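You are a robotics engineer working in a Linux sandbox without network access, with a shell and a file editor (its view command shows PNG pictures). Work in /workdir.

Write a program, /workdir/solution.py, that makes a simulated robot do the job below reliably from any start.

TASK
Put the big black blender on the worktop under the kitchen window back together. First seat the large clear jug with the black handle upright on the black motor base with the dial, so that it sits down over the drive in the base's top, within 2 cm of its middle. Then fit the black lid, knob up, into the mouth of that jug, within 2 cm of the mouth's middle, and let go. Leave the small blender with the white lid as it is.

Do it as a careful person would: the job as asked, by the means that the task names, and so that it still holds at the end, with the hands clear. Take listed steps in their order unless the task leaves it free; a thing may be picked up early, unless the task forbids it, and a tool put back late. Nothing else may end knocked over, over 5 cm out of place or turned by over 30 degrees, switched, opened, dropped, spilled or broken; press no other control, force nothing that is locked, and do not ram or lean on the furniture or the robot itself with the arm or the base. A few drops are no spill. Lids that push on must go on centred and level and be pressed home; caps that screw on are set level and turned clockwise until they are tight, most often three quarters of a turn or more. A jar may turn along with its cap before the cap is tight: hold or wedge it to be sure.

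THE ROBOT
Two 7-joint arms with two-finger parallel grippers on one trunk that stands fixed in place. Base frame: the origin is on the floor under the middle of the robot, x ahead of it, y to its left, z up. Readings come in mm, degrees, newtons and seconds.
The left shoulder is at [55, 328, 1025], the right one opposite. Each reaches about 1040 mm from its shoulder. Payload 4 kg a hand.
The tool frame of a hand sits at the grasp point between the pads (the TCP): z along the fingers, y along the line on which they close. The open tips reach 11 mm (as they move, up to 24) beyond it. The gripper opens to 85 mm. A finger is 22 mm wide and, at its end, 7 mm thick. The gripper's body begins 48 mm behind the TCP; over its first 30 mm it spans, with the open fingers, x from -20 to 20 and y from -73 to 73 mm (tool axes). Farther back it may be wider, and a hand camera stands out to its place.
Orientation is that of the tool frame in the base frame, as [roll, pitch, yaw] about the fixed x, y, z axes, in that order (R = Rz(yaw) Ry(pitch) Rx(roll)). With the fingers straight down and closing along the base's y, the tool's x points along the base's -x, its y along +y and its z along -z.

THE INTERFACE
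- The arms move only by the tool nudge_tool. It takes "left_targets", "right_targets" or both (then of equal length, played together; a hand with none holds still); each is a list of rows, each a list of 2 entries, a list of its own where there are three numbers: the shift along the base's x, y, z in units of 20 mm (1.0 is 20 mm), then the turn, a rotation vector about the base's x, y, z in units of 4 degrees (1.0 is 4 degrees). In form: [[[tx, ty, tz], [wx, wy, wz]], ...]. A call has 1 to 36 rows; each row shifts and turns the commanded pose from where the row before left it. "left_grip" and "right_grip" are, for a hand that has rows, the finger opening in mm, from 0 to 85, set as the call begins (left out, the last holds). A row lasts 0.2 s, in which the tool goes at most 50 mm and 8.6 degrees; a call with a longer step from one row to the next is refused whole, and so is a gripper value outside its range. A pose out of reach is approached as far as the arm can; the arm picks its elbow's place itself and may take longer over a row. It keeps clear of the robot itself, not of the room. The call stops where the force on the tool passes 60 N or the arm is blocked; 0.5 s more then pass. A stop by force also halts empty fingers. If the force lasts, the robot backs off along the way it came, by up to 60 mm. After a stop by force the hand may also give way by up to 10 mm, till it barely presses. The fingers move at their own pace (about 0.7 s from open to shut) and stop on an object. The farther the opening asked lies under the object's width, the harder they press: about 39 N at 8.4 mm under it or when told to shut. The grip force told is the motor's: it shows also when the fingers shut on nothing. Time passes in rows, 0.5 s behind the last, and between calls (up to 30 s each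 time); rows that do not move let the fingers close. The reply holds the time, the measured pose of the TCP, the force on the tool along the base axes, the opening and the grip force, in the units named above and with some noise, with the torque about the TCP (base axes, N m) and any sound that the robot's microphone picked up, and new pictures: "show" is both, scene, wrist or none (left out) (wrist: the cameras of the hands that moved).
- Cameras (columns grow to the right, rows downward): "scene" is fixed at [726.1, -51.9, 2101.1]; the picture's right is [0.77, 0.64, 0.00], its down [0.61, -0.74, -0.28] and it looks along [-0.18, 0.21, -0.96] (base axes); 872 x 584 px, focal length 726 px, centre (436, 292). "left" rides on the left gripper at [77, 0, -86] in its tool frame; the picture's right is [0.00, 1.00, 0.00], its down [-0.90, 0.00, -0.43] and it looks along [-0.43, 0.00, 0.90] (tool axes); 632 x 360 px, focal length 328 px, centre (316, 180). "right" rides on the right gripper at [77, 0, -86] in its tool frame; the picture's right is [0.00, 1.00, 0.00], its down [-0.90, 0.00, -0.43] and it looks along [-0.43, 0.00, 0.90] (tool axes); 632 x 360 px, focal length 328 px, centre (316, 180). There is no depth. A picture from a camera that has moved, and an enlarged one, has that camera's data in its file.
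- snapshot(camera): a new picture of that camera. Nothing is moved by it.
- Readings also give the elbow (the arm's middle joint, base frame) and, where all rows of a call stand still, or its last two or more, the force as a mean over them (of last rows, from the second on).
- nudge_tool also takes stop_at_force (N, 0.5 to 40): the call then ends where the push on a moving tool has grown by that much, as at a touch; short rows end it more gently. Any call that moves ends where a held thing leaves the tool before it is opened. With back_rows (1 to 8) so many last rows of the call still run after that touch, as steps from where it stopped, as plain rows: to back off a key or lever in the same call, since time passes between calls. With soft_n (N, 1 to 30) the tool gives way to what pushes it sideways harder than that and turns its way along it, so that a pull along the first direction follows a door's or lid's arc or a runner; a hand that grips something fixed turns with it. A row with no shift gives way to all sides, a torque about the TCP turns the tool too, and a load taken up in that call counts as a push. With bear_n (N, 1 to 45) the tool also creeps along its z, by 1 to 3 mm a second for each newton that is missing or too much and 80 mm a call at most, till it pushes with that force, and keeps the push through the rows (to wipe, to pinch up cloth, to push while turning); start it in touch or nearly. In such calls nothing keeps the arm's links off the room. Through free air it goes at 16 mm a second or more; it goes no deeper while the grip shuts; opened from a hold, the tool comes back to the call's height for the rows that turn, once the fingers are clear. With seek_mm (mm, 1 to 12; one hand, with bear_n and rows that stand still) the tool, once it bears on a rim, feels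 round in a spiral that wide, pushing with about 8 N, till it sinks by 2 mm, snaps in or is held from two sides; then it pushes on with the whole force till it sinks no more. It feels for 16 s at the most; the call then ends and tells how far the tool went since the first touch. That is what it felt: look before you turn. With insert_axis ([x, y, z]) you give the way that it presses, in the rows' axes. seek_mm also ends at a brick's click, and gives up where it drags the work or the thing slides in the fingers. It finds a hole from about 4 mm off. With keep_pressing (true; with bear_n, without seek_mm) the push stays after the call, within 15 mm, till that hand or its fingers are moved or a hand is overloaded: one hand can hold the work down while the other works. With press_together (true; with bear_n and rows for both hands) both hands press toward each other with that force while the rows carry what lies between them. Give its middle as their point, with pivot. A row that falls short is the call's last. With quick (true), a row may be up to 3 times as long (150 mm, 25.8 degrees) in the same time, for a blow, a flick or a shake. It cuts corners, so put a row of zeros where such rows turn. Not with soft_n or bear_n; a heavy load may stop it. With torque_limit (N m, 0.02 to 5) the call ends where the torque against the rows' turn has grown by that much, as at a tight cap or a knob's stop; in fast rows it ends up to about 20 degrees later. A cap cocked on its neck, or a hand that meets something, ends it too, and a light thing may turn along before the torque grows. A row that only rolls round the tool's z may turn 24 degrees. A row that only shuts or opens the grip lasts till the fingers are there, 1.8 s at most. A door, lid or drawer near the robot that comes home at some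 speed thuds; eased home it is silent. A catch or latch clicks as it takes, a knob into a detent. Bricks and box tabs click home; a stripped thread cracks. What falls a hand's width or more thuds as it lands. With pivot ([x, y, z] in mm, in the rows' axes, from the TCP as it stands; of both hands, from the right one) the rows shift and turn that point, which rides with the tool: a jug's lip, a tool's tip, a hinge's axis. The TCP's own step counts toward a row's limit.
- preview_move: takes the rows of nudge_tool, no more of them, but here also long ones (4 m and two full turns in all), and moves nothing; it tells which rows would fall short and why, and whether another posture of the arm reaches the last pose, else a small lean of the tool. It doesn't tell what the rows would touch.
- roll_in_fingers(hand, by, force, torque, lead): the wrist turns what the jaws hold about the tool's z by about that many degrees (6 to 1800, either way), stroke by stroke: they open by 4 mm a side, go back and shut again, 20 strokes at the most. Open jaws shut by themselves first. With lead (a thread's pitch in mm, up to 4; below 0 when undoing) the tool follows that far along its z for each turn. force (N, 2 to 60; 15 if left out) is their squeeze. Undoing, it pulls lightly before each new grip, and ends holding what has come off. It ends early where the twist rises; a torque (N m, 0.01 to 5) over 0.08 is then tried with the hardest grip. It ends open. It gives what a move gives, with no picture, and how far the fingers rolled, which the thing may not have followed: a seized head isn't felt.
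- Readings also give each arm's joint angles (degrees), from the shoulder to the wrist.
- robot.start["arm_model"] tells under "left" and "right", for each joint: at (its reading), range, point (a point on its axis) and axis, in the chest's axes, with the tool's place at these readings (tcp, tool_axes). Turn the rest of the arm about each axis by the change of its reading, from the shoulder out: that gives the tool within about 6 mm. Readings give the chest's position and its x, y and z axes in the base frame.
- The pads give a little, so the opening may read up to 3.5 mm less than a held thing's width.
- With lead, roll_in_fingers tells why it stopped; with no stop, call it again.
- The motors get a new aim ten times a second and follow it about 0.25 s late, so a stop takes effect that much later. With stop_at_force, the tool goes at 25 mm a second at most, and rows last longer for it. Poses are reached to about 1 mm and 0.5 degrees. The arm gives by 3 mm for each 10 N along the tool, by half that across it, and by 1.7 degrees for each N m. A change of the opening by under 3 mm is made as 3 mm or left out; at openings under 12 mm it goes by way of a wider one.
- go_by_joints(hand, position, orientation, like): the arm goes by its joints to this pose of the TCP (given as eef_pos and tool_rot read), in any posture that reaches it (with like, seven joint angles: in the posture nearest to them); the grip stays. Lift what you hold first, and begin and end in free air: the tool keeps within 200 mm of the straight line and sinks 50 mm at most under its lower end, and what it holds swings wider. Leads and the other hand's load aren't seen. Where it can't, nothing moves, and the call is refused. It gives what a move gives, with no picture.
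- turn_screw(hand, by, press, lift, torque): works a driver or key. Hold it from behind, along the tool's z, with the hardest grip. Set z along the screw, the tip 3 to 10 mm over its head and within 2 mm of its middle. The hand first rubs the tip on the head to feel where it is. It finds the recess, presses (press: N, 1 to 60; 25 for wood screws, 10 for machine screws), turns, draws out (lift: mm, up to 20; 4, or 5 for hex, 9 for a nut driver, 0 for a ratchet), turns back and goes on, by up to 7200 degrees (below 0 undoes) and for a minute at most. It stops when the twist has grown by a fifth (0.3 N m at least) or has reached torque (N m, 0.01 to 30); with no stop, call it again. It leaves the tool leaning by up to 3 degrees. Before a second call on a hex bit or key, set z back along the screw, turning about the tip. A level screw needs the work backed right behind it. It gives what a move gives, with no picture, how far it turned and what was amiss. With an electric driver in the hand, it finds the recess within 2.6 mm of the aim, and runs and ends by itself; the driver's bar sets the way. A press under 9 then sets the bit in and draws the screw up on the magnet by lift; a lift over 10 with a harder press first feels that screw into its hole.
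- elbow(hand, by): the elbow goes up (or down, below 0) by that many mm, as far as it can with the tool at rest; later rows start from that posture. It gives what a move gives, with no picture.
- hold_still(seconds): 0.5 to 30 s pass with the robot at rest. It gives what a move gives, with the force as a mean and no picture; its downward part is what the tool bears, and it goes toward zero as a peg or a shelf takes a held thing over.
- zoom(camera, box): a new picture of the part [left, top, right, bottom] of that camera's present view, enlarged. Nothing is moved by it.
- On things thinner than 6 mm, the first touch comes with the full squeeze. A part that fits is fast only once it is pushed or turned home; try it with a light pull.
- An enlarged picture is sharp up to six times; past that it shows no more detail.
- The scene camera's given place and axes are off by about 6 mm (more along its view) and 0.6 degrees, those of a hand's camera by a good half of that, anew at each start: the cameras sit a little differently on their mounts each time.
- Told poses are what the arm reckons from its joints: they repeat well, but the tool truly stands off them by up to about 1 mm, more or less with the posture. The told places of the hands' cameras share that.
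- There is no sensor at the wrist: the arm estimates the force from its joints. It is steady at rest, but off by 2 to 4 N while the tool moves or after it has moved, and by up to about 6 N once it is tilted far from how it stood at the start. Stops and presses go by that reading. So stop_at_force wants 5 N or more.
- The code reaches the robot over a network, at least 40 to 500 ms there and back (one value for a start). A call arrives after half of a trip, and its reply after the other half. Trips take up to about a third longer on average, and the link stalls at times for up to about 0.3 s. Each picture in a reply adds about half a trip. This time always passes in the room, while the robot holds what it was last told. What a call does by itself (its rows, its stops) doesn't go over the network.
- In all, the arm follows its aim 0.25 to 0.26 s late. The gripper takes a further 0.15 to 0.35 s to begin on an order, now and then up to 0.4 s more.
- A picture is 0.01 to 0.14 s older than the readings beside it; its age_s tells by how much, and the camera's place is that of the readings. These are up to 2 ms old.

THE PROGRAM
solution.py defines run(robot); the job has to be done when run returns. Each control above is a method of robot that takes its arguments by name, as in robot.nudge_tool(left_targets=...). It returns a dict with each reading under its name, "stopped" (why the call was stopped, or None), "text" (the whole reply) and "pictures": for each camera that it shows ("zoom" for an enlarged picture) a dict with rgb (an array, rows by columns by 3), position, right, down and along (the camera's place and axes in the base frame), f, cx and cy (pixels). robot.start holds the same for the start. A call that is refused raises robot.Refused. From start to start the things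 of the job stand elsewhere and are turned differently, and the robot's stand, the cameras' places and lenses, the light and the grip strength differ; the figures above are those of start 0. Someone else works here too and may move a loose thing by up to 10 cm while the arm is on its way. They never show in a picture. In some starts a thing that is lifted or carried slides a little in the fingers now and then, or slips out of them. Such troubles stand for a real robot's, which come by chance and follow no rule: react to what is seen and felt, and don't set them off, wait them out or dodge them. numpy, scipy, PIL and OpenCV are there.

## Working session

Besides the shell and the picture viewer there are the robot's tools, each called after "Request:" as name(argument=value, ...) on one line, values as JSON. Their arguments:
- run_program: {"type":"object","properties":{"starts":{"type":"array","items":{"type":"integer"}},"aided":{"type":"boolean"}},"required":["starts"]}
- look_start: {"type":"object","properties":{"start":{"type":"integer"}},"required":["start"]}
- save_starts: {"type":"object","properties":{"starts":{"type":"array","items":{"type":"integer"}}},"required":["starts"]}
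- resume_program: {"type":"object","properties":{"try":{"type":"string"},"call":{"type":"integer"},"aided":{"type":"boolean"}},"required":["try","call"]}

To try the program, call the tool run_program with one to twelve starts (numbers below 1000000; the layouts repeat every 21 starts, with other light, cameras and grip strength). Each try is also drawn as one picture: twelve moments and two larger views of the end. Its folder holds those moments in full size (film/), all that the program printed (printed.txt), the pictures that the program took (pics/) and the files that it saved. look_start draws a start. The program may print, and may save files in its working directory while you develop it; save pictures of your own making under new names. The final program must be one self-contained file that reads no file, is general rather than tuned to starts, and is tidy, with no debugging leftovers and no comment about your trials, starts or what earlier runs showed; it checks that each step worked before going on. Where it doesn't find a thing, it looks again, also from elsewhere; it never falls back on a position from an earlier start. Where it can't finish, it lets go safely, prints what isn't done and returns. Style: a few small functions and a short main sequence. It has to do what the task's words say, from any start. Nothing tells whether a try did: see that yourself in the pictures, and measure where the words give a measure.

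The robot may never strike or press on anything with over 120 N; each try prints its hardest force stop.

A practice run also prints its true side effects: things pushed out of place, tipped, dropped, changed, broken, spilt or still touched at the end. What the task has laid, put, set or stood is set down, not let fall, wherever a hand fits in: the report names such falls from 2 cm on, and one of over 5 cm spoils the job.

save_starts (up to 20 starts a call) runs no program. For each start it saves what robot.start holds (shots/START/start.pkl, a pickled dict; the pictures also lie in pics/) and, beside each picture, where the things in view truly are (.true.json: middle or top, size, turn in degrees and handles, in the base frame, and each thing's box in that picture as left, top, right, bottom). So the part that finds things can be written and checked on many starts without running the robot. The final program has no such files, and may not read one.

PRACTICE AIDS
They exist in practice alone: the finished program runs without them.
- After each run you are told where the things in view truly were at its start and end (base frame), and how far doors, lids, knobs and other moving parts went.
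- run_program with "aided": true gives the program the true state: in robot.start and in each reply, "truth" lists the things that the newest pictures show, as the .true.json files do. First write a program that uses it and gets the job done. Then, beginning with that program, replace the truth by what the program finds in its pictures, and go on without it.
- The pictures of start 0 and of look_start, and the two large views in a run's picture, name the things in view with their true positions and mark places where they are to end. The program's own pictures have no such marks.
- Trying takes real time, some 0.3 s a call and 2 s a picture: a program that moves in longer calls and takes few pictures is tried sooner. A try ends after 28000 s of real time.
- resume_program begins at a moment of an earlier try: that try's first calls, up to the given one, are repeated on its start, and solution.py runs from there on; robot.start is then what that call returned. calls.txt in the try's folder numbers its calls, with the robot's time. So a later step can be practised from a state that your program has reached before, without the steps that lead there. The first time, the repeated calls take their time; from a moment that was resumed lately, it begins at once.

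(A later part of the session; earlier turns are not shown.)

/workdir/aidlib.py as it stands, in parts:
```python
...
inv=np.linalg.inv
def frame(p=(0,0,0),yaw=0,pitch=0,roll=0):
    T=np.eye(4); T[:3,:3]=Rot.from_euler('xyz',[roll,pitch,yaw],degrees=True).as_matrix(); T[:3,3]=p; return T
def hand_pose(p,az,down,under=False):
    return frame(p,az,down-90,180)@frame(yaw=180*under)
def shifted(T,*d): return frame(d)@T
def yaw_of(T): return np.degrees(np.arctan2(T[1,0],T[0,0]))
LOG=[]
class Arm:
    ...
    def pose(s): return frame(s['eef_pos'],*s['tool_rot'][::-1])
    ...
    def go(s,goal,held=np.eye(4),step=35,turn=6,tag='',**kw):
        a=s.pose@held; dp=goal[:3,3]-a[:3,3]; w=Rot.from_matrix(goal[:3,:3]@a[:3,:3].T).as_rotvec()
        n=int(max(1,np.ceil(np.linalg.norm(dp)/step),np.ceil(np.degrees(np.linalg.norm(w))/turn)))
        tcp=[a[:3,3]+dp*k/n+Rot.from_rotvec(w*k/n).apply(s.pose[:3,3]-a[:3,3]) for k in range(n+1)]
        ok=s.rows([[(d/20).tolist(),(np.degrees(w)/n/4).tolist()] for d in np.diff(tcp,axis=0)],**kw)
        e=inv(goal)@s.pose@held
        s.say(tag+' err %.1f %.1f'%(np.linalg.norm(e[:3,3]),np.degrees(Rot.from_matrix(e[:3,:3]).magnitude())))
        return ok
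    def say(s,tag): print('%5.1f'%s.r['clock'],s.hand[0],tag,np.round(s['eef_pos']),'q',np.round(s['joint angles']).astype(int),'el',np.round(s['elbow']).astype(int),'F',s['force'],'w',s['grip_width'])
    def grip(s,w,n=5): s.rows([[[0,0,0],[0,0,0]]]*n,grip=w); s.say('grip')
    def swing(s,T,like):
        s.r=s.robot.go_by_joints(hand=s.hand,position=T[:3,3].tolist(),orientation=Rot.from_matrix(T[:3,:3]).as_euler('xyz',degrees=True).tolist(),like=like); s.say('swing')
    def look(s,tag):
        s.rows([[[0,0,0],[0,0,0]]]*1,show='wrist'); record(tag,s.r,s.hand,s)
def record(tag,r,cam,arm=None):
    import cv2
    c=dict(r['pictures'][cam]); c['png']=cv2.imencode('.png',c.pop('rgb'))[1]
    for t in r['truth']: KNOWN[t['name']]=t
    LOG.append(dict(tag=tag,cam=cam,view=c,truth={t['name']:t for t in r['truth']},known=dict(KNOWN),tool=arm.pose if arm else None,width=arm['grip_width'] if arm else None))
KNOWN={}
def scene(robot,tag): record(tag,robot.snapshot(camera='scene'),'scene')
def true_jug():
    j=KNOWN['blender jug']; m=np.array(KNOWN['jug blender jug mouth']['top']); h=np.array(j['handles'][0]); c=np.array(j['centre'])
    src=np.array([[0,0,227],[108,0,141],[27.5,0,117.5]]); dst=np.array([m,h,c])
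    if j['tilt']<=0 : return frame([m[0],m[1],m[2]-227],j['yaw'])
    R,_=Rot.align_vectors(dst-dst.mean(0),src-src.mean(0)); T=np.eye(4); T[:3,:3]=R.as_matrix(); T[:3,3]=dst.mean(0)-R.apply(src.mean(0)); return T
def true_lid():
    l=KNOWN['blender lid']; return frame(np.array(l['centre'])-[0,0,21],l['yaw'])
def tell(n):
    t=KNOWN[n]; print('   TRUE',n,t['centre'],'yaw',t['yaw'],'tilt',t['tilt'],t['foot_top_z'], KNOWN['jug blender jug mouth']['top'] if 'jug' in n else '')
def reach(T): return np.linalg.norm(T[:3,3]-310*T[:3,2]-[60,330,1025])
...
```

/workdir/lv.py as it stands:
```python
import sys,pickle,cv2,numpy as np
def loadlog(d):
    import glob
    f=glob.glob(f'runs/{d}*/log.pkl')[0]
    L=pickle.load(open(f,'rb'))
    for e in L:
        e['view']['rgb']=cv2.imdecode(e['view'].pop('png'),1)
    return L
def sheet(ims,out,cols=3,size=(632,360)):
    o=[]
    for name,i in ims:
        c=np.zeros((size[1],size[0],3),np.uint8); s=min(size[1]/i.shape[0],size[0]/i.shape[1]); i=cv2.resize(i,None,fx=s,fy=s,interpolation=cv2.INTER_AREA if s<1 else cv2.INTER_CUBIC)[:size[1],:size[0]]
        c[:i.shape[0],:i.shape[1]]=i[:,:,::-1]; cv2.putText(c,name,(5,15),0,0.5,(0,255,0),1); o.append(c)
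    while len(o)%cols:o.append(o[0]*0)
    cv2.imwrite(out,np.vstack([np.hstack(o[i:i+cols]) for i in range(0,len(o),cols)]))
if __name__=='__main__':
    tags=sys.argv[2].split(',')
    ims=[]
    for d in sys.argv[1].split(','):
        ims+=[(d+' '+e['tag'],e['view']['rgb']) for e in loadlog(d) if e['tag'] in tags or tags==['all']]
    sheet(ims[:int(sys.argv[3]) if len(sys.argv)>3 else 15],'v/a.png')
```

View /workdir/v/a.png

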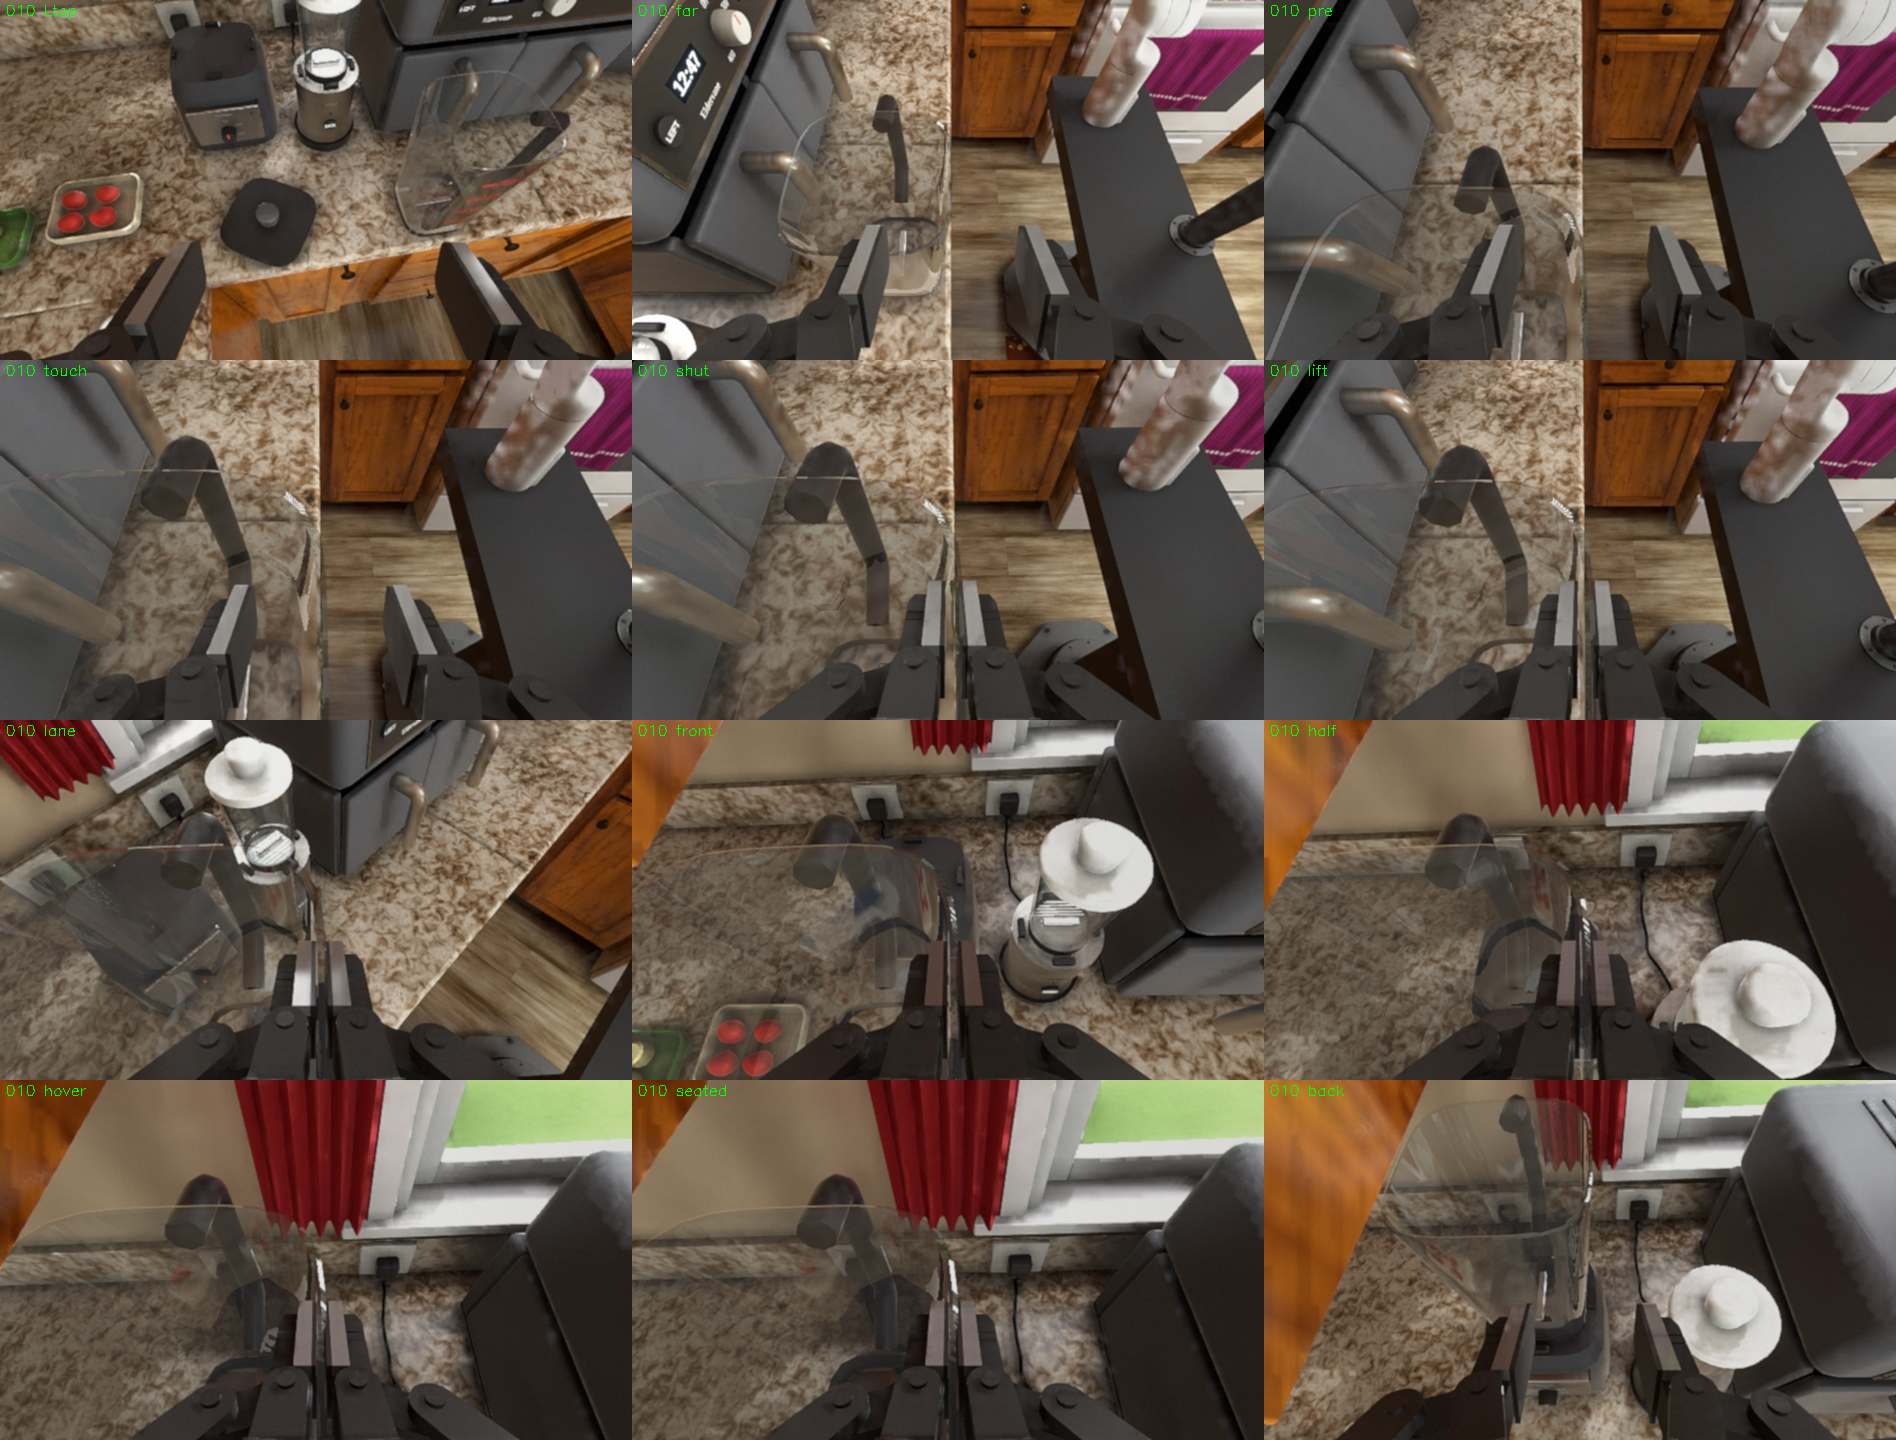

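```bash
cd /workdir && sed -n 50,72p runs/007_start0/printed.txt | cut -c1-170; python3 lv.py 007 lidat,lidshut,lidlifted 3
```

```text
plan 26.776481972928153 40 64 27.63990920756828 320.9889730250995 651.9406007155688
   TRUE blender lid [548.0, 350.0, 946.0] yaw -130.0 tilt 0 [925.0, 967.0] 
132.1 l over err 1.1 0.1 [ 541.  346. 1222.] q [-42  -4 -55  97  36  51 -56] el [  27  311 1444] F [4.0, 2.1, 1.8] w 59.9
133.8 l pre err 1.0 0.1 [ 506.  329. 1072.] q [ -38    3  -65  122   68   45 -100] el [  69  349 1445] F [2.8, 2.5, 1.3] w 59.9
136.2 l  err 1.3 0.1 [ 540.  346. 1000.] q [ -27   20  -57  127   92   53 -122] el [ 182  401 1421] F [3.6, 0.6, 0.0] w 59.9
137.6 l at err 0.3 0.1 [541. 346. 971.] q [ -23   25  -54  129   98   56 -129] el [ 216  406 1408] F [3.2, -1.1, 0.9] w 59.9
140.7 l grip [541. 346. 972.] q [ -23   25  -55  129   98   56 -129] el [ 215  406 1409] F [3.5, -1.7, 1.9] w 36.4
STOP stopped in row 3 (left hand): the held thing left the tool; the commanded pose is now the measured one
143.1 l  err 0.4 0.1 [ 541.  346. 1002.] q [ -27   20  -56  126   92   52 -121] el [ 179  399 1423] F [2.3, 1.0, 0.4] w 0.0
STOP stopped in row 1 (left hand): the held thing left the tool; the commanded pose is now the measured one
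   TRUE blender lid [548.0, 347.0, 946.0] yaw -128.0 tilt 0 [925.0, 967.0] 
LOST
plan 30.210203853794148 40 64 29.63990920756828 327.65641678683147 651.9406007155688
   TRUE blender lid [548.0, 347.0, 946.0] yaw -128.0 tilt 0 [925.0, 967.0] 
145.9 l over err 0.9 0.2 [ 541.  343. 1222.] q [-41  -3 -58  96  40  54 -62] el [  36  320 1445] F [2.7, 1.3, 0.7] w 59.9
147.5 l pre err 1.1 0.2 [ 507.  323. 1073.] q [ -37    7  -68  121   70   51 -104] el [  89  364 1443] F [3.7, 1.7, 1.2] w 59.9
149.9 l  err 0.8 0.1 [ 541.  343. 1000.] q [ -26   23  -60  126   91   58 -123] el [ 197  408 1415] F [2.6, 2.1, 1.1] w 59.9
151.3 l at err 0.8 0.4 [541. 344. 971.] q [ -23   27  -57  128   97   60 -130] el [ 229  410 1402] F [5.1, 2.7, 1.2] w 59.9
154.4 l grip [541. 344. 971.] q [ -23   27  -57  128   97   60 -130] el [ 229  410 1402] F [4.5, 1.3, 2.6] w 36.4
STOP stopped in row 3 (left hand): the held thing left the tool; the commanded pose is now the measured one
156.6 l  err 0.8 0.1 [ 541.  343. 1001.] q [ -26   22  -59  126   91   57 -122] el [ 194  405 1417] F [3.3, 0.9, -0.5] w 0.0
   TRUE blender lid [548.0, 347.0, 946.0] yaw -125.0 tilt 0 [925.0, 967.0] 
LOST
```

View /workdir/v/a.png

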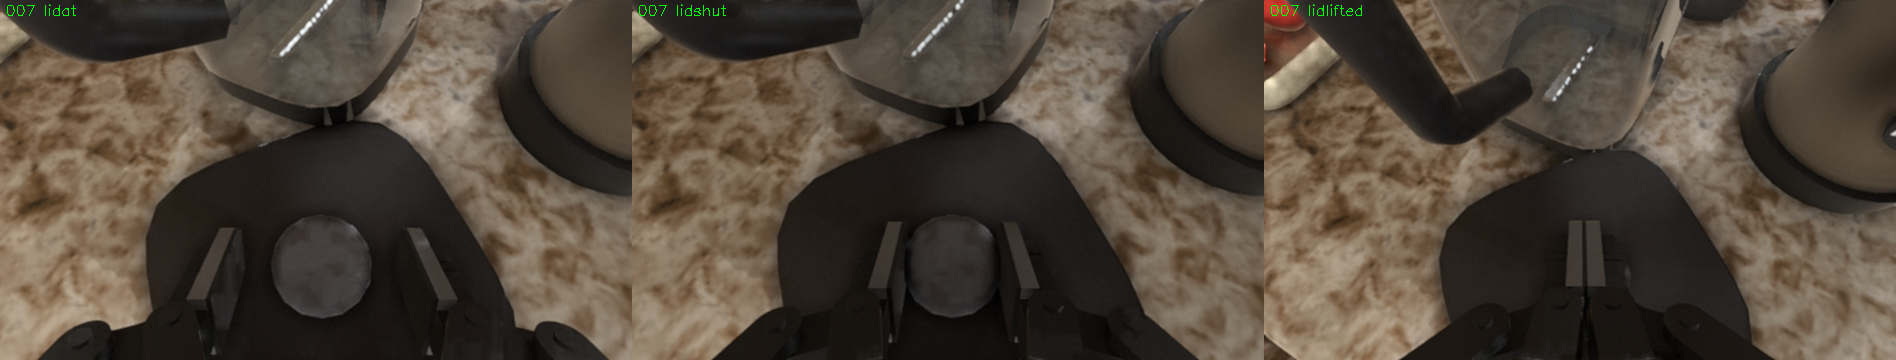

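```bash
cd /workdir && cat > ex7.py <<'E'
def run(robot):
    try: job(robot)
    finally: pickle.dump(LOG,open('log.pkl','wb'))
def job(robot):
    L=Arm(robot,'left'); scene(robot,'s')
    L.go(hand_pose([500,376,1250],10,30),grip=60); L.look('over')
    for name,down,back in [('a',30,0),('b',30,-8),('c',40,-8),('d',30,8)]:
        lid=true_lid(); print('=====',name)
        a=frame(lid[:3,3],10)@hand_pose([back,0,42],0,down)
        L.go(shifted(a,0,0,60),grip=60,tag='pre'); L.look(name+'pre')
        L.go(shifted(a,0,0,12),step=12)
        L.go(shifted(a,0,0,-15),step=2,stop_at_force=5,tag='touch'); print('touch z',L.pose[2,3]-925); L.look(name+'touch')
        L.go(shifted(L.pose,0,0,5)); L.grip(0); P=L.pose; L.look(name+'shut'); tell('blender lid')
        for k in range(3):
            L.go(shifted(P,0,0,5*k+5),step=3); 
        L.look(name+'lift'); tell('blender lid')
        if L['grip_width']>10:
            for k in range(2):
                L.go(shifted(P,0,0,100),step=25); L.go(shifted(P,0,-80,100),step=25); L.go(shifted(P,0,0,15),step=25); L.look(name+'shake'); tell('blender lid')
            L.go(shifted(P,0,0,0),step=3)
        L.grip(60)
E
cat aidlib.py ex7.py > solution.py
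```

```text
(no output)
```

Request:
resume_program(try="010_start0", call=46, aided=true)

```text
start 0: the program ran to its end; ended at 177 s after 73 calls; force stops 0; side effects: none; picture: runs/011_start0/film.png
truly, at the start (base frame, mm): blender jug middle [513.0, 74.0, 1043.0], turned -90.0 degrees; jug blender base top [780.0, 425.0, 1080.0], turned -90.0 degrees; blender lid middle [529.0, 376.0, 946.0], turned -122.0 degrees; jug blender jug mouth top [513.0, 101.0, 1152.0], turned -90.0 degrees; dishwasher tablet middle [351.0, 572.0, 937.0], turned 1.0 degrees; dishwasher tablet dish middle [368.0, 586.0, 935.0], turned 0.0 degrees; jug blender paddle middle [513.0, 101.0, 943.0], turned to 0.0 degrees (shut 0.0, open 360.0); air fryer right start button middle [664.0, -170.0, 1189.0], slid to -0.0 (shut 0.0, open 2.0); blender cup middle [710.0, 250.0, 1138.0], turned -90.0 degrees; jug blender speed dial middle [678.0, 425.0, 985.0], turned to 0.0 degrees (shut 0.0, open 120.0); cup lid middle [710.0, 250.0, 1213.0], turned -90.0 degrees; personal blender middle [710.0, 250.0, 1004.0], turned -90.0 degrees; air fryer left start button middle [664.0, 80.0, 1189.0], slid to -0.0 (shut 0.0, open 2.0); air fryer heat dial middle [657.0, -45.0, 1189.0], turned to 0.0 degrees (shut 0.0, open 210.0); strawberry middle [576.0, 644.0, 944.0], turned -88.0 degrees; strawberry middle [617.0, 643.0, 944.0], turned -93.0 degrees
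truly, at the end (base frame, mm): blender jug middle [808.0, 423.0, 1198.0], turned 0.0 degrees; jug blender base top [780.0, 425.0, 1080.0], turned -90.0 degrees; blender lid middle [524.0, 379.0, 946.0], turned -122.0 degrees; jug blender jug mouth top [780.0, 423.0, 1307.0], turned 0.0 degrees; jug blender speed dial middle [678.0, 425.0, 985.0], turned to 0.0 degrees (shut 0.0, open 120.0); personal blender mix button middle [658.0, 250.0, 1000.0], slid to -0.0 (shut 0.0, open 2.0); personal blender middle [710.0, 250.0, 1004.0], turned -90.0 degrees; jug blender middle [780.0, 425.0, 1006.0], turned -90.0 degrees; blender cup middle [710.0, 250.0, 1138.0], turned -90.0 degrees; dishwasher tablet dish middle [368.0, 586.0, 935.0], turned 0.0 degrees; dishwasher tablet middle [351.0, 572.0, 937.0], turned 1.0 degrees; strawberry middle [576.0, 644.0, 944.0], turned -88.0 degrees; strawberry middle [617.0, 643.0, 944.0], turned -93.0 degrees; jug blender paddle middle [780.0, 423.0, 1098.0], turned to -0.3 degrees (shut 0.0, open 360.0); strawberry dish middle [600.0, 660.0, 936.0], turned -90.0 degrees; cup lid middle [710.0, 250.0, 1213.0], turned -90.0 degrees
truly, parts that move: jug blender paddle turns from 0 (shut) to 360 (open) degrees: 0 at the start, -0.6 to 0 on the way, -0.3 at the end; air fryer right start button slides from 0 (shut) to 2 (open) mm: -0 at the start, -0 to -0 on the way, -0 at the end; jug blender speed dial turns from 0 (shut) to 120 (open) degrees: 0 at the start, 0 to 0 on the way, 0 at the end; air fryer left start button slides from 0 (shut) to 2 (open) mm: -0 at the start, -0 to -0 on the way, -0 at the end; air fryer heat dial turns from 0 (shut) to 210 (open) degrees: 0 at the start, 0 to 0 on the way, 0 at the end; air fryer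 right basket slides from 0 (shut) to 200 (open) mm: 0 at the start, 0 to 0 on the way, 0 at the end; air fryer left basket slides from 0 (shut) to 200 (open) mm: 0 at the start, 0 to 0 on the way, 0 at the end; personal blender paddle turns from 0 (shut) to 360 (open) degrees: 0 at the start, 0 to 0 on the way, 0 at the end
376. 972.] q [-122  -37  -87  139   66  -46  -77] el [ 187  105 1357] F [3.2, 1.6, 6.1] w 36.1
146.1 l grip [519. 376. 971.] q [-122  -37  -87  139   66  -46  -77] el [ 186  106 1358] F [4.5, 1.0, 0.5] w 59.6
===== d
147.3 l pre err 2.8 0.9 [ 533.  379. 1039.] q [-112  -36  -77  138   61  -45  -74] el [ 148   91 1360] F [3.9, 1.7, -0.4] w 59.6
149.5 l  err 0.4 0.4 [534. 380. 994.] q [-124  -43  -86  144   50  -56  -66] el [ 211   82 1329] F [5.0, 2.6, 2.1] w 59.6
153.1 l touch err 1.2 0.5 [535. 380. 967.] q [-128  -53  -85  145   50  -68  -71] el [ 263   56 1271] F [5.6, 1.1, 0.9] w 59.6
touch z 42.0
154.8 l  err 1.5 0.2 [534. 379. 972.] q [-128  -52  -84  145   51  -67  -71] el [ 258   57 1277] F [4.9, 2.0, 0.4] w 59.6
157.1 l grip [534. 380. 972.] q [-128  -52  -84  145   51  -67  -71] el [ 257   56 1277] F [5.6, 1.2, 1.3] w 35.6
   TRUE blender lid [525.0, 378.0, 946.0] yaw -123.0 tilt 0 [925.0, 968.0] 
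158.9 l  err 0.5 0.2 [534. 380. 976.] q [-127  -52  -84  144   52  -66  -71] el [ 252   57 1282] F [3.6, 1.9, 1.9] w 34.4
159.9 l  err 0.5 0.3 [534. 379. 982.] q [-126  -50  -83  144   53  -65  -72] el [ 245   58 1288] F [4.0, 1.0, -0.9] w 33.9
160.9 l  err 0.5 0.3 [534. 380. 987.] q [-126  -50  -82  144   54  -64  -72] el [ 241   58 1290] F [3.8, 2.1, -1.3] w 33.9
   TRUE blender lid [525.0, 378.0, 960.0] yaw -122.0 tilt 4 [932.0, 988.0] 
163.2 l  err 1.1 0.2 [ 534.  380. 1073.] q [-110  -40  -66  134   74  -51  -87] el [ 147   67 1342] F [4.4, 1.9, -0.7] w 33.9
164.6 l  err 0.8 0.2 [ 534.  299. 1071.] q [ -95  -48  -65  133   77  -43 -104] el [  81   12 1300] F [3.5, 2.8, 0.1] w 33.9
166.4 l  err 0.9 0.3 [533. 380. 986.] q [-126  -51  -81  144   56  -66  -73] el [ 245   55 1284] F [3.7, 2.0, 0.7] w 33.9
   TRUE blender lid [525.0, 377.0, 960.0] yaw -122.0 tilt 4 [932.0, 988.0] 
168.7 l  err 1.1 0.2 [ 535.  380. 1072.] q [-111  -42  -66  134   74  -53  -88] el [ 155   61 1334] F [3.8, 2.7, -0.1] w 33.9
170.1 l  err 0.9 0.3 [ 533.  299. 1071.] q [ -97  -50  -63  133   78  -47 -105] el [  90    4 1289] F [3.2, 2.7, -0.8] w 33.9
171.7 l  err 0.7 0.3 [534. 380. 987.] q [-126  -53  -79  144   56  -67  -75] el [ 250   47 1271] F [4.1, 2.8, 0.4] w 33.9
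   TRUE blender lid [525.0, 378.0, 960.0] yaw -122.0 tilt 4 [932.0, 988.0] 
174.2 l  err 4.9 1.1 [534. 379. 977.] q [-127  -55  -81  145   53  -69  -73] el [ 261   45 1260] F [3.8, -0.4, 9.1] w 33.9
176.6 l grip [534. 380. 977.] q [-127  -55  -81  145   53  -69  -73] el [ 261   45 1260] F [3.2, 2.2, 2.6] w 60.8
```

```bash
cd /workdir && sed 's/q \[.*\] el \[[^]]*\]//' runs/011_start0/printed.txt | cut -c1-130
```

```text
 80.3 l  err 0.4 0.2 [ 500.  376. 1250.]  F [3.1, 2.8, 1.3] w 59.9
===== a
 84.3 l pre err 0.6 0.1 [ 528.  376. 1027.]  F [5.2, 1.5, 2.9] w 59.9
 87.2 l  err 2.1 0.3 [531. 376. 980.]  F [5.1, 2.4, 1.8] w 59.9
!! left hand out of reach, approached as far as the arm can: row 2 (row 2: joint 4 at its end (1 is at the shoulder); short by 4.0
 88.2 l touch err 25.8 0.2 [531. 376. 978.]  F [3.7, 2.3, 1.1] w 59.9
touch z 52.700000000000045
 89.9 l  err 0.5 0.1 [531. 376. 983.]  F [4.2, 2.2, 0.6] w 59.9
 92.5 l grip [532. 376. 986.]  F [5.1, 2.9, 4.1] w 0.0
   TRUE blender lid [527.0, 377.0, 946.0] yaw -121.0 tilt 0 [925.0, 967.0] 
STOP stopped in row 2 (left hand): the held thing left the tool; the commanded pose is now the measured one
 94.4 l  err 2.8 0.4 [531. 376. 988.]  F [3.7, 1.1, 1.5] w 0.0
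 95.6 l  err 0.5 0.4 [532. 376. 996.]  F [4.4, 1.5, 1.7] w 0.0
 96.6 l  err 0.7 0.3 [ 532.  376. 1001.]  F [3.7, 1.8, 0.9] w 0.0
   TRUE blender lid [526.0, 377.0, 946.0] yaw -121.0 tilt 0 [925.0, 967.0] 
 99.7 l grip [ 532.  376. 1001.]  F [3.7, 2.0, 1.0] w 60.5
===== b
100.5 l pre err 0.4 0.2 [ 518.  376. 1027.]  F [4.3, 2.0, 1.1] w 60.5
!! left hand out of reach, approached as far as the arm can: row 4 (row 4: joint 4 at its end (1 is at the shoulder); short by 11.
102.7 l  err 20.3 0.2 [520. 376. 999.]  F [3.6, 1.4, 1.6] w 60.5
!! left hand out of reach, approached as far as the arm can: row 4 (row 4: joint 4 at its end (1 is at the shoulder); short by 3.0
104.1 l touch err 42.1 0.4 [521. 376. 994.]  F [4.9, 1.7, 0.1] w 60.5
touch z 69.0
105.8 l  err 0.4 0.1 [521. 375. 999.]  F [5.7, 1.2, 0.6] w 60.5
108.4 l grip [521. 375. 999.]  F [5.6, 1.2, 0.3] w 0.0
   TRUE blender lid [526.0, 377.0, 946.0] yaw -121.0 tilt 0 [925.0, 967.0] 
110.2 l  err 0.4 0.1 [ 521.  376. 1004.]  F [4.8, 0.8, 0.5] w 0.0
111.2 l  err 0.6 0.1 [ 521.  375. 1009.]  F [4.0, 2.9, -0.2] w 0.0
112.2 l  err 1.0 0.4 [ 521.  375. 1015.]  F [5.3, 2.8, 0.0] w 0.0
   TRUE blender lid [526.0, 377.0, 946.0] yaw -121.0 tilt 0 [925.0, 967.0] 
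115.5 l grip [ 521.  375. 1015.]  F [5.4, 2.8, 0.3] w 59.9
===== c
116.6 l pre err 0.6 0.3 [ 518.  376. 1027.]  F [3.3, 2.5, -0.5] w 59.9
119.1 l  err 1.1 0.3 [519. 376. 978.]  F [3.2, 2.7, 1.8] w 59.9
STOP stopped in row 11 (left hand): the force on the tool changed by as much as was asked; the commanded pose now lies on the row'
121.9 l touch err 11.3 0.4 [519. 376. 963.]  F [4.3, 0.8, 2.2] w 59.9
touch z 38.299999999999955
123.6 l  err 0.7 0.2 [518. 376. 968.]  F [3.4, 1.1, 0.9] w 59.9
125.8 l grip [519. 376. 968.]  F [3.9, 1.9, 1.8] w 36.4
   TRUE blender lid [526.0, 377.0, 946.0] yaw -121.0 tilt 0 [925.0, 967.0] 
127.7 l  err 0.4 0.1 [519. 376. 973.]  F [2.7, 3.3, -0.9] w 36.4
128.7 l  err 0.7 0.1 [519. 376. 979.]  F [3.2, 4.3, -1.0] w 36.4
129.7 l  err 0.6 0.1 [519. 375. 983.]  F [4.9, 0.9, -0.6] w 36.4
   TRUE blender lid [526.0, 377.0, 961.0] yaw -121.0 tilt 0 [940.0, 982.0] 
132.0 l  err 0.8 0.0 [ 519.  376. 1069.]  F [4.1, 2.1, 0.5] w 36.1
133.5 l  err 0.7 0.0 [ 519.  296. 1067.]  F [3.7, 2.1, -0.4] w 36.1
135.4 l  err 0.7 0.0 [518. 376. 983.]  F [4.9, 3.2, 2.0] w 36.1
   TRUE blender lid [526.0, 378.0, 960.0] yaw -123.0 tilt 3 [934.0, 986.0] 
137.7 l  err 1.0 0.1 [ 518.  376. 1069.]  F [3.7, 3.2, -1.1] w 36.1
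139.2 l  err 0.7 0.1 [ 519.  296. 1068.]  F [2.7, 2.7, -0.3] w 36.1
140.8 l  err 0.5 0.1 [519. 376. 983.]  F [4.0, 2.3, -0.3] w 36.1
   TRUE blender lid [526.0, 378.0, 961.0] yaw -123.0 tilt 3 [934.0, 987.0] 
143.4 l  err 3.4 0.7 [519. 376. 972.]  F [3.2, 1.6, 6.1] w 36.1
146.1 l grip [519. 376. 971.]  F [4.5, 1.0, 0.5] w 59.6
===== d
147.3 l pre err 2.8 0.9 [ 533.  379. 1039.]  F [3.9, 1.7, -0.4] w 59.6
149.5 l  err 0.4 0.4 [534. 380. 994.]  F [5.0, 2.6, 2.1] w 59.6
153.1 l touch err 1.2 0.5 [535. 380. 967.]  F [5.6, 1.1, 0.9] w 59.6
touch z 42.0
154.8 l  err 1.5 0.2 [534. 379. 972.]  F [4.9, 2.0, 0.4] w 59.6
157.1 l grip [534. 380. 972.]  F [5.6, 1.2, 1.3] w 35.6
   TRUE blender lid [525.0, 378.0, 946.0] yaw -123.0 tilt 0 [925.0, 968.0] 
158.9 l  err 0.5 0.2 [534. 380. 976.]  F [3.6, 1.9, 1.9] w 34.4
159.9 l  err 0.5 0.3 [534. 379. 982.]  F [4.0, 1.0, -0.9] w 33.9
160.9 l  err 0.5 0.3 [534. 380. 987.]  F [3.8, 2.1, -1.3] w 33.9
   TRUE blender lid [525.0, 378.0, 960.0] yaw -122.0 tilt 4 [932.0, 988.0] 
163.2 l  err 1.1 0.2 [ 534.  380. 1073.]  F [4.4, 1.9, -0.7] w 33.9
164.6 l  err 0.8 0.2 [ 534.  299. 1071.]  F [3.5, 2.8, 0.1] w 33.9
166.4 l  err 0.9 0.3 [533. 380. 986.]  F [3.7, 2.0, 0.7] w 33.9
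   TRUE blender lid [525.0, 377.0, 960.0] yaw -122.0 tilt 4 [932.0, 988.0] 
168.7 l  err 1.1 0.2 [ 535.  380. 1072.]  F [3.8, 2.7, -0.1] w 33.9
170.1 l  err 0.9 0.3 [ 533.  299. 1071.]  F [3.2, 2.7, -0.8] w 33.9
171.7 l  err 0.7 0.3 [534. 380. 987.]  F [4.1, 2.8, 0.4] w 33.9
   TRUE blender lid [525.0, 378.0, 960.0] yaw -122.0 tilt 4 [932.0, 988.0] 
174.2 l  err 4.9 1.1 [534. 379. 977.]  F [3.8, -0.4, 9.1] w 33.9
176.6 l grip [534. 380. 977.]  F [3.2, 2.2, 2.6] w 60.8
```

```bash
cd /workdir && sed -n 60,70p runs/007_start0/calls.txt; cat > ex8.py <<'E'
def run(robot):
    try: job(robot)
    finally: pickle.dump(LOG,open('log.pkl','wb'))
def job(robot):
    L=Arm(robot,'left'); L.say('s'); P=L.pose
    for k in range(8):
        L.go(shifted(P,0,0,2*k+2),step=3); L.look('l%d'%k); tell('blender lid')
E
cat aidlib.py ex8.py > solution.py
```

```text
60 136.2 s nudge_tool
61 137.6 s nudge_tool
62 138.4 s nudge_tool
63 140.7 s nudge_tool
64 141.5 s nudge_tool
65 143.1 s nudge_tool
66 143.6 s nudge_tool
67 143.8 s snapshot
68 145.9 s nudge_tool
69 147.5 s nudge_tool
70 148.3 s nudge_tool
```

Request:
resume_program(try="007_start0", call=64, aided=true)

```text
start 0: the program ran to its end; ended at 155 s after 16 calls; force stops 1, the hardest at 78 N; side effects: blender jug tipped; blender was pushed out of place; picture: runs/012_start0/film.png
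truly, at the start (base frame, mm): blender jug middle [513.0, 74.0, 1043.0], turned -90.0 degrees; jug blender base top [780.0, 425.0, 1080.0], turned -90.0 degrees; blender lid middle [529.0, 376.0, 946.0], turned -122.0 degrees; jug blender jug mouth top [513.0, 101.0, 1152.0], turned -90.0 degrees; dishwasher tablet middle [351.0, 572.0, 937.0], turned 1.0 degrees; dishwasher tablet dish middle [368.0, 586.0, 935.0], turned 0.0 degrees; jug blender paddle middle [513.0, 101.0, 943.0], turned to 0.0 degrees (shut 0.0, open 360.0); air fryer right start button middle [664.0, -170.0, 1189.0], slid to -0.0 (shut 0.0, open 2.0); blender cup middle [710.0, 250.0, 1138.0], turned -90.0 degrees; jug blender speed dial middle [678.0, 425.0, 985.0], turned to 0.0 degrees (shut 0.0, open 120.0); cup lid middle [710.0, 250.0, 1213.0], turned -90.0 degrees; personal blender middle [710.0, 250.0, 1004.0], turned -90.0 degrees; air fryer left start button middle [664.0, 80.0, 1189.0], slid to -0.0 (shut 0.0, open 2.0); air fryer heat dial middle [657.0, -45.0, 1189.0], turned to 0.0 degrees (shut 0.0, open 210.0); strawberry middle [576.0, 644.0, 944.0], turned -88.0 degrees; strawberry middle [617.0, 643.0, 944.0], turned -93.0 degrees
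truly, at the end (base frame, mm): blender jug middle [575.0, 324.0, 982.0], turned 144.0 degrees; jug blender base top [871.0, 412.0, 1080.0], turned -94.0 degrees; blender lid middle [489.0, 408.0, 946.0], turned -143.0 degrees; jug blender jug mouth top [529.0, 221.0, 997.0], turned 144.0 degrees; personal blender mix button middle [659.0, 249.0, 1000.0], slid to -0.0 (shut 0.0, open 2.0); jug blender paddle middle [656.0, 388.0, 985.0], turned to 2.4 degrees (shut 0.0, open 360.0); personal blender paddle middle [710.0, 249.0, 1093.0], turned to -0.0 degrees (shut 0.0, open 360.0); blender cup middle [710.0, 249.0, 1138.0], turned -90.0 degrees; personal blender middle [711.0, 249.0, 1004.0], turned -90.0 degrees; cup lid middle [710.0, 249.0, 1213.0], turned -90.0 degrees; jug blender speed dial middle [770.0, 420.0, 985.0], turned to 0.0 degrees (shut 0.0, open 120.0); air fryer left start button middle [664.0, 80.0, 1189.0], slid to -0.0 (shut 0.0, open 2.0); dishwasher tablet middle [351.0, 572.0, 937.0], turned 1.0 degrees; dishwasher tablet dish middle [368.0, 586.0, 935.0], turned 0.0 degrees; strawberry middle [576.0, 644.0, 944.0], turned -88.0 degrees; jug blender middle [871.0, 412.0, 1006.0], turned -94.0 degrees
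truly, parts that move: jug blender paddle turns from 0 (shut) to 360 (open) degrees: 0 at the start, -1.6 to 3.1 on the way, 2.4 at the end; air fryer right start button slides from 0 (shut) to 2 (open) mm: -0 at the start, -0 to -0 on the way, -0 at the end; jug blender speed dial turns from 0 (shut) to 120 (open) degrees: 0 at the start, 0 to 0 on the way, 0 at the end; air fryer left start button slides from 0 (shut) to 2 (open) mm: -0 at the start, -0 to -0 on the way, -0 at the end; air fryer heat dial turns from 0 (shut) to 210 (open) degrees: 0 at the start, 0 to 0 on the way, 0 at the end; personal blender mix button slides from 0 (shut) to 2 (open) mm: -0 at the start, -0 to -0 on the way, -0 at the end; personal blender paddle turns from 0 (shut) to 360 (open) degrees: 0 at the start, 0 to 0 on the way, -0 at the end; air fryer left basket slides from 0 (shut) to 200 (open) mm: 0 at the start, 0 to 0 on the way, 0 at the end
138.6 l s [ 540.  324. 1054.] q [ -31   11  -59  126   90   46 -122] el [ 120  375 1439] F [-3.8, 5.3, 51.0] w 56.8
139.4 l  err 2.2 0.1 [ 539.  324. 1054.] q [ -31   11  -59  126   90   45 -122] el [ 118  375 1439] F [-3.8, 4.8, 48.4] w 56.8
   TRUE blender lid [489.0, 408.0, 946.0] yaw -143.0 tilt 0 [925.0, 967.0] 
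141.3 l  err 3.8 0.4 [ 539.  324. 1055.] q [ -30   11  -59  126   89   46 -122] el [ 119  375 1439] F [-3.1, 4.1, 43.0] w 55.2
   TRUE blender lid [489.0, 408.0, 946.0] yaw -143.0 tilt 0 [925.0, 967.0] 
STOP stopped in row 2 (left hand): the held thing left the tool; the commanded pose is now the measured one
145.3 l  err 9.2 2.7 [ 536.  331. 1055.] q [ -31   11  -60  126   89   48 -121] el [ 120  375 1439] F [1.5, 2.5, 3.9] w 0.0
STOP stopped in row 1 (left hand): the held thing left the tool; the commanded pose is now the measured one
   TRUE blender lid [489.0, 408.0, 946.0] yaw -143.0 tilt 0 [925.0, 967.0] 
147.7 l  err 1.0 0.2 [ 540.  323. 1062.] q [ -32   10  -60  125   87   45 -120] el [ 111  372 1440] F [3.2, 3.0, 1.3] w 0.0
   TRUE blender lid [489.0, 408.0, 946.0] yaw -143.0 tilt 0 [925.0, 967.0] 
149.3 l  err 0.4 0.5 [ 539.  324. 1064.] q [ -34    8  -60  126   87   43 -120] el [ 102  368 1442] F [4.3, 1.8, 1.8] w 0.0
   TRUE blender lid [489.0, 408.0, 946.0] yaw -143.0 tilt 0 [925.0, 967.0] 
151.0 l  err 0.4 0.2 [ 539.  324. 1066.] q [ -33    9  -60  125   86   44 -118] el [ 104  369 1442] F [3.1, 2.4, 0.5] w 0.0
   TRUE blender lid [489.0, 408.0, 946.0] yaw -143.0 tilt 0 [925.0, 967.0] 
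152.7 l  err 0.7 0.1 [ 540.  324. 1069.] q [ -33    8  -60  124   85   44 -117] el [ 102  367 1442] F [3.8, 1.1, 0.7] w 0.0
   TRUE blender lid [489.0, 408.0, 946.0] yaw -143.0 tilt 0 [925.0, 967.0] 
154.3 l  err 0.7 0.4 [ 540.  324. 1070.] q [ -34    8  -60  124   85   43 -118] el [  99  366 1442] F [3.7, 1.1, 1.0] w 0.0
   TRUE blender lid [489.0, 408.0, 946.0] yaw -143.0 tilt 0 [925.0, 967.0]
```

```bash
cd /workdir && cat > aid2.py <<'E'
def run(robot):
    try: job(robot)
    finally: pickle.dump(LOG,open('log.pkl','wb'))
CAM=frame([77,0,-86])
def eye(p,az,down): return hand_pose(p,az,down)@inv(CAM)
def both(robot,tag,L,R):
    r=robot.nudge_tool(left_targets=[[[0,0,0],[0,0,0]]],right_targets=[[[0,0,0],[0,0,0]]],show='wrist'); L.r=R.r=r
    record(tag,r,'left',L); record(tag,r,'right',R)
def zoom(robot,A,tag,box): 
    r=robot.zoom(camera=A.hand,box=box); c=dict(r['pictures']['zoom']); import cv2
    c['png']=cv2.imencode('.png',c.pop('rgb'))[1]; LOG.append(dict(LOG[-1],tag=tag,cam=A.hand,view=c,tool=A.pose))
def plan_lid(lid,seat):
    best=[]
    for down in (20,25,30,35,40):
        for az in range(32,60,4):
            for k in range(4):
                pick=(az+yaw_of(lid)-yaw_of(seat)+90*k+180)%360-180
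                G=lambda p,a: frame(p,a)@hand_pose([-4,0,38+(down-20)*.15],0,down)
                a,b=G(lid[:3,3],pick),G(seat[:3,3]+[0,0,240],az)
                m=min(722-reach(b),(reach(a)-262)/2,70-pick,pick+60,30)
                best.append((m-abs(pick-az)/20-abs(az-40)/5-abs(down-30)/5,down,az,pick,a,b))
    return max(best,key=lambda b:b[0])
def inhand(L,T): 
    h=inv(L.pose)@T; print('   HELD',h[:3,3],Rot.from_matrix((inv(REF[0])@h)[:3,:3]).as_euler('xyz',degrees=True),(inv(REF[0])@h)[:3,3]); return h
REF=[np.eye(4)]
def job(robot):
    L,R=Arm(robot,'left'),Arm(robot,'right')
    for c in ('scene','left','right'): record('start',robot.start,c)
    for A in (L,R):
        T=A.pose; T[0,3]=270; T[2,3]=1200; A.go(T)
    scene(robot,'survey')
    L.swing(hand_pose([330,330,1330],0,30),[0,-20,0,110,0,40,0])
    R.swing(hand_pose([300,-120,1250],35,25),[0,0,0,100,0,50,0]); both(robot,'top',L,R)
    base=frame(KNOWN['jug blender base']['top']); lane=base[0,3]-265
    R.go(hand_pose([250,-300,1150],45,10))
    for k in range(4):
        jug=true_jug(); tell('blender jug')
        skew=np.clip((jug[1,3]-base[1,3]+260)/6,0,18)
        G=hand_pose([10,-66.5,222],skew,35)
        L.go(shifted(jug@G,-40,60,130),grip=50,tag='far'); L.look('jugfar')
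        if np.linalg.norm(true_jug()[:3,3]-jug[:3,3])>4: print('MOVED'); continue
        L.go(shifted(jug@G,0,0,50),tag='pre'); L.look('jugpre')
        if np.linalg.norm(true_jug()[:3,3]-jug[:3,3])>4: print('MOVED PRE'); continue
        L.go(jug@G,step=8,stop_at_force=6,tag='at'); L.look('jugat')
        if np.linalg.norm(true_jug()[:3,3]-jug[:3,3])>4: print('MOVED LATE'); L.go(shifted(L.pose,0,0,60)); continue
        L.grip(0); L.look('jugshut'); held=REF[0]=inv(L.pose)@true_jug(); tell('blender jug')
        L.go(shifted(L.pose,0,0,20),step=7,tag='lift'); L.look('juglifted'); tell('blender jug')
        if L['grip_width']<1.5: print('LOST'); L.grip(50); L.go(shifted(L.pose,0,0,60)); scene(robot,'lost'); continue
        held=inhand(L,true_jug()); ok=True
        y=base[1,3]-30
        for tag,goal in [('up',frame([min(lane,jug[0,3]),jug[1,3],1050],-60)),('lane',frame([lane,y,1118],0)),('high',frame([base[0,3],y,1118],0))]:
            L.go(goal,held,step=25,turn=5,tag=tag); L.look('jug'+tag); tell('blender jug')
            if L['grip_width']<1.5: print('LOST CARRY'); scene(robot,'lost'); ok=False; break
            held=inhand(L,true_jug())
        if ok: break
        return
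    R.go(eye([base[0,3]-330,150,1150],45,0),grip=0)
    R.go(eye(base[:3,3]+[-250,-60,65],40,0),tag='observe'); both(robot,'high',L,R)
    L.go(frame(base[:3,3]+[0,-30,15]),inhand(L,true_jug()),step=8)
    L.go(frame(base[:3,3]+[0,0,15]),held,step=10,tag='hover'); both(robot,'hover',L,R); zoom(robot,R,'hoverzoom',[20,0,336,180]); held=inhand(L,true_jug())
    L.go(frame(base[:3,3]+[0,0,12]),held,step=5)
    L.go(shifted(L.pose,0,0,-22),step=3,stop_at_force=6,tag='down'); both(robot,'down',L,R); tell('blender jug')
    L.grip(40); L.go(shifted(L.pose,0,0,45),step=10); both(robot,'free',L,R); tell('blender jug')
    R.go(eye([base[0,3]-330,150,1150],45,0)); R.go(hand_pose([250,-300,1150],45,10))
    seat=true_jug()
    L.go(hand_pose(seat[:3,3]+[-130,-66,275],10,25)); L.look('seat1')
    L.go(hand_pose(seat[:3,3]+[-130,-110,275],40,25)); L.look('seat2')
    L.go(hand_pose([lane-20,base[1,3]-60,1280],20,35)); L.look('top2')
    for k in range(3):
        lid=true_lid(); m,down,az,pick,a,b=plan_lid(lid,seat); print('plan',m,down,az,pick,reach(a),reach(b)); tell('blender lid')
        L.go(shifted(a,0,0,200),tag='over',grip=60)
        L.go(shifted(a@frame([0,0,-30]),0,0,70),tag='pre'); L.look('lidpre')
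        if np.linalg.norm(true_lid()[:3,3]-lid[:3,3])>4: print('MOVED'); continue
        L.go(shifted(a,0,0,25),step=20)
        L.go(a,step=6,stop_at_force=6,tag='at'); L.look('lidat')
        if np.linalg.norm(true_lid()[:3,3]-lid[:3,3])>4: print('MOVED LATE'); continue
        L.grip(0); held=inv(L.pose)@true_lid()
        L.go(shifted(L.pose,0,0,30),step=10); L.look('lidlifted'); tell('blender lid')
        if L['grip_width']>10: break
        print('LOST'); scene(robot,'lost')
    goal=b@held; goal=frame(seat[:3,3]+[0,0,227],yaw_of(goal))
    L.go(shifted(L.pose,0,0,200),step=25,tag='up')
    L.go(shifted(goal,-250,-45,25),held,step=25,tag='high'); L.look('lidhigh'); tell('blender lid')
    if L['grip_width']<10: print('LOST CARRY'); scene(robot,'lost'); return
    L.go(shifted(goal,-130,-40,25),held,step=20); L.look('lidfront')
    L.go(shifted(goal,0,-36,25),held,step=20,tag='above'); L.look('lidabove'); tell('blender lid')
    insert(robot,L,goal,held)
def insert(robot,L,goal,held,off=(0,0,0)):
    lean=lambda *d: frame(goal[:3,3]+d+[off[0],off[1],0],roll=-5)@frame(yaw=yaw_of(goal)+off[2])
    L.go(lean(0,-34,11),held,step=4,turn=1); L.look('lidlow'); tell('blender lid')
    L.go(lean(0,0,9),held,step=4,turn=1); L.look('lidmid'); tell('blender lid'); tell('blender jug')
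    L.go(shifted(goal,off[0],off[1],3)@frame(yaw=off[2]),held,step=2,turn=1)
    L.go(shifted(L.pose,0,0,-12),step=2,stop_at_force=7,tag='press'); L.look('lidseated'); tell('blender lid')
    L.grip(48); L.go(L.pose@frame([0,0,-60]),step=15); L.look('lidfree'); L.go(shifted(L.pose,-80,-60,0)); L.look('lidback'); tell('blender lid'); tell('blender jug')
    scene(robot,'end')
E
cat aidlib.py aid2.py > solution.py
cat > pr.sh <<'E'
#!/bin/sh
sed 's/ el \[[^]]*\]//; s/  */ /g; s/STOP stopped in row/STOP/; s/; the commanded.*//' runs/$1*/printed.txt | cut -c1-130
E
chmod +x pr.sh
```

```text
(no output)
```

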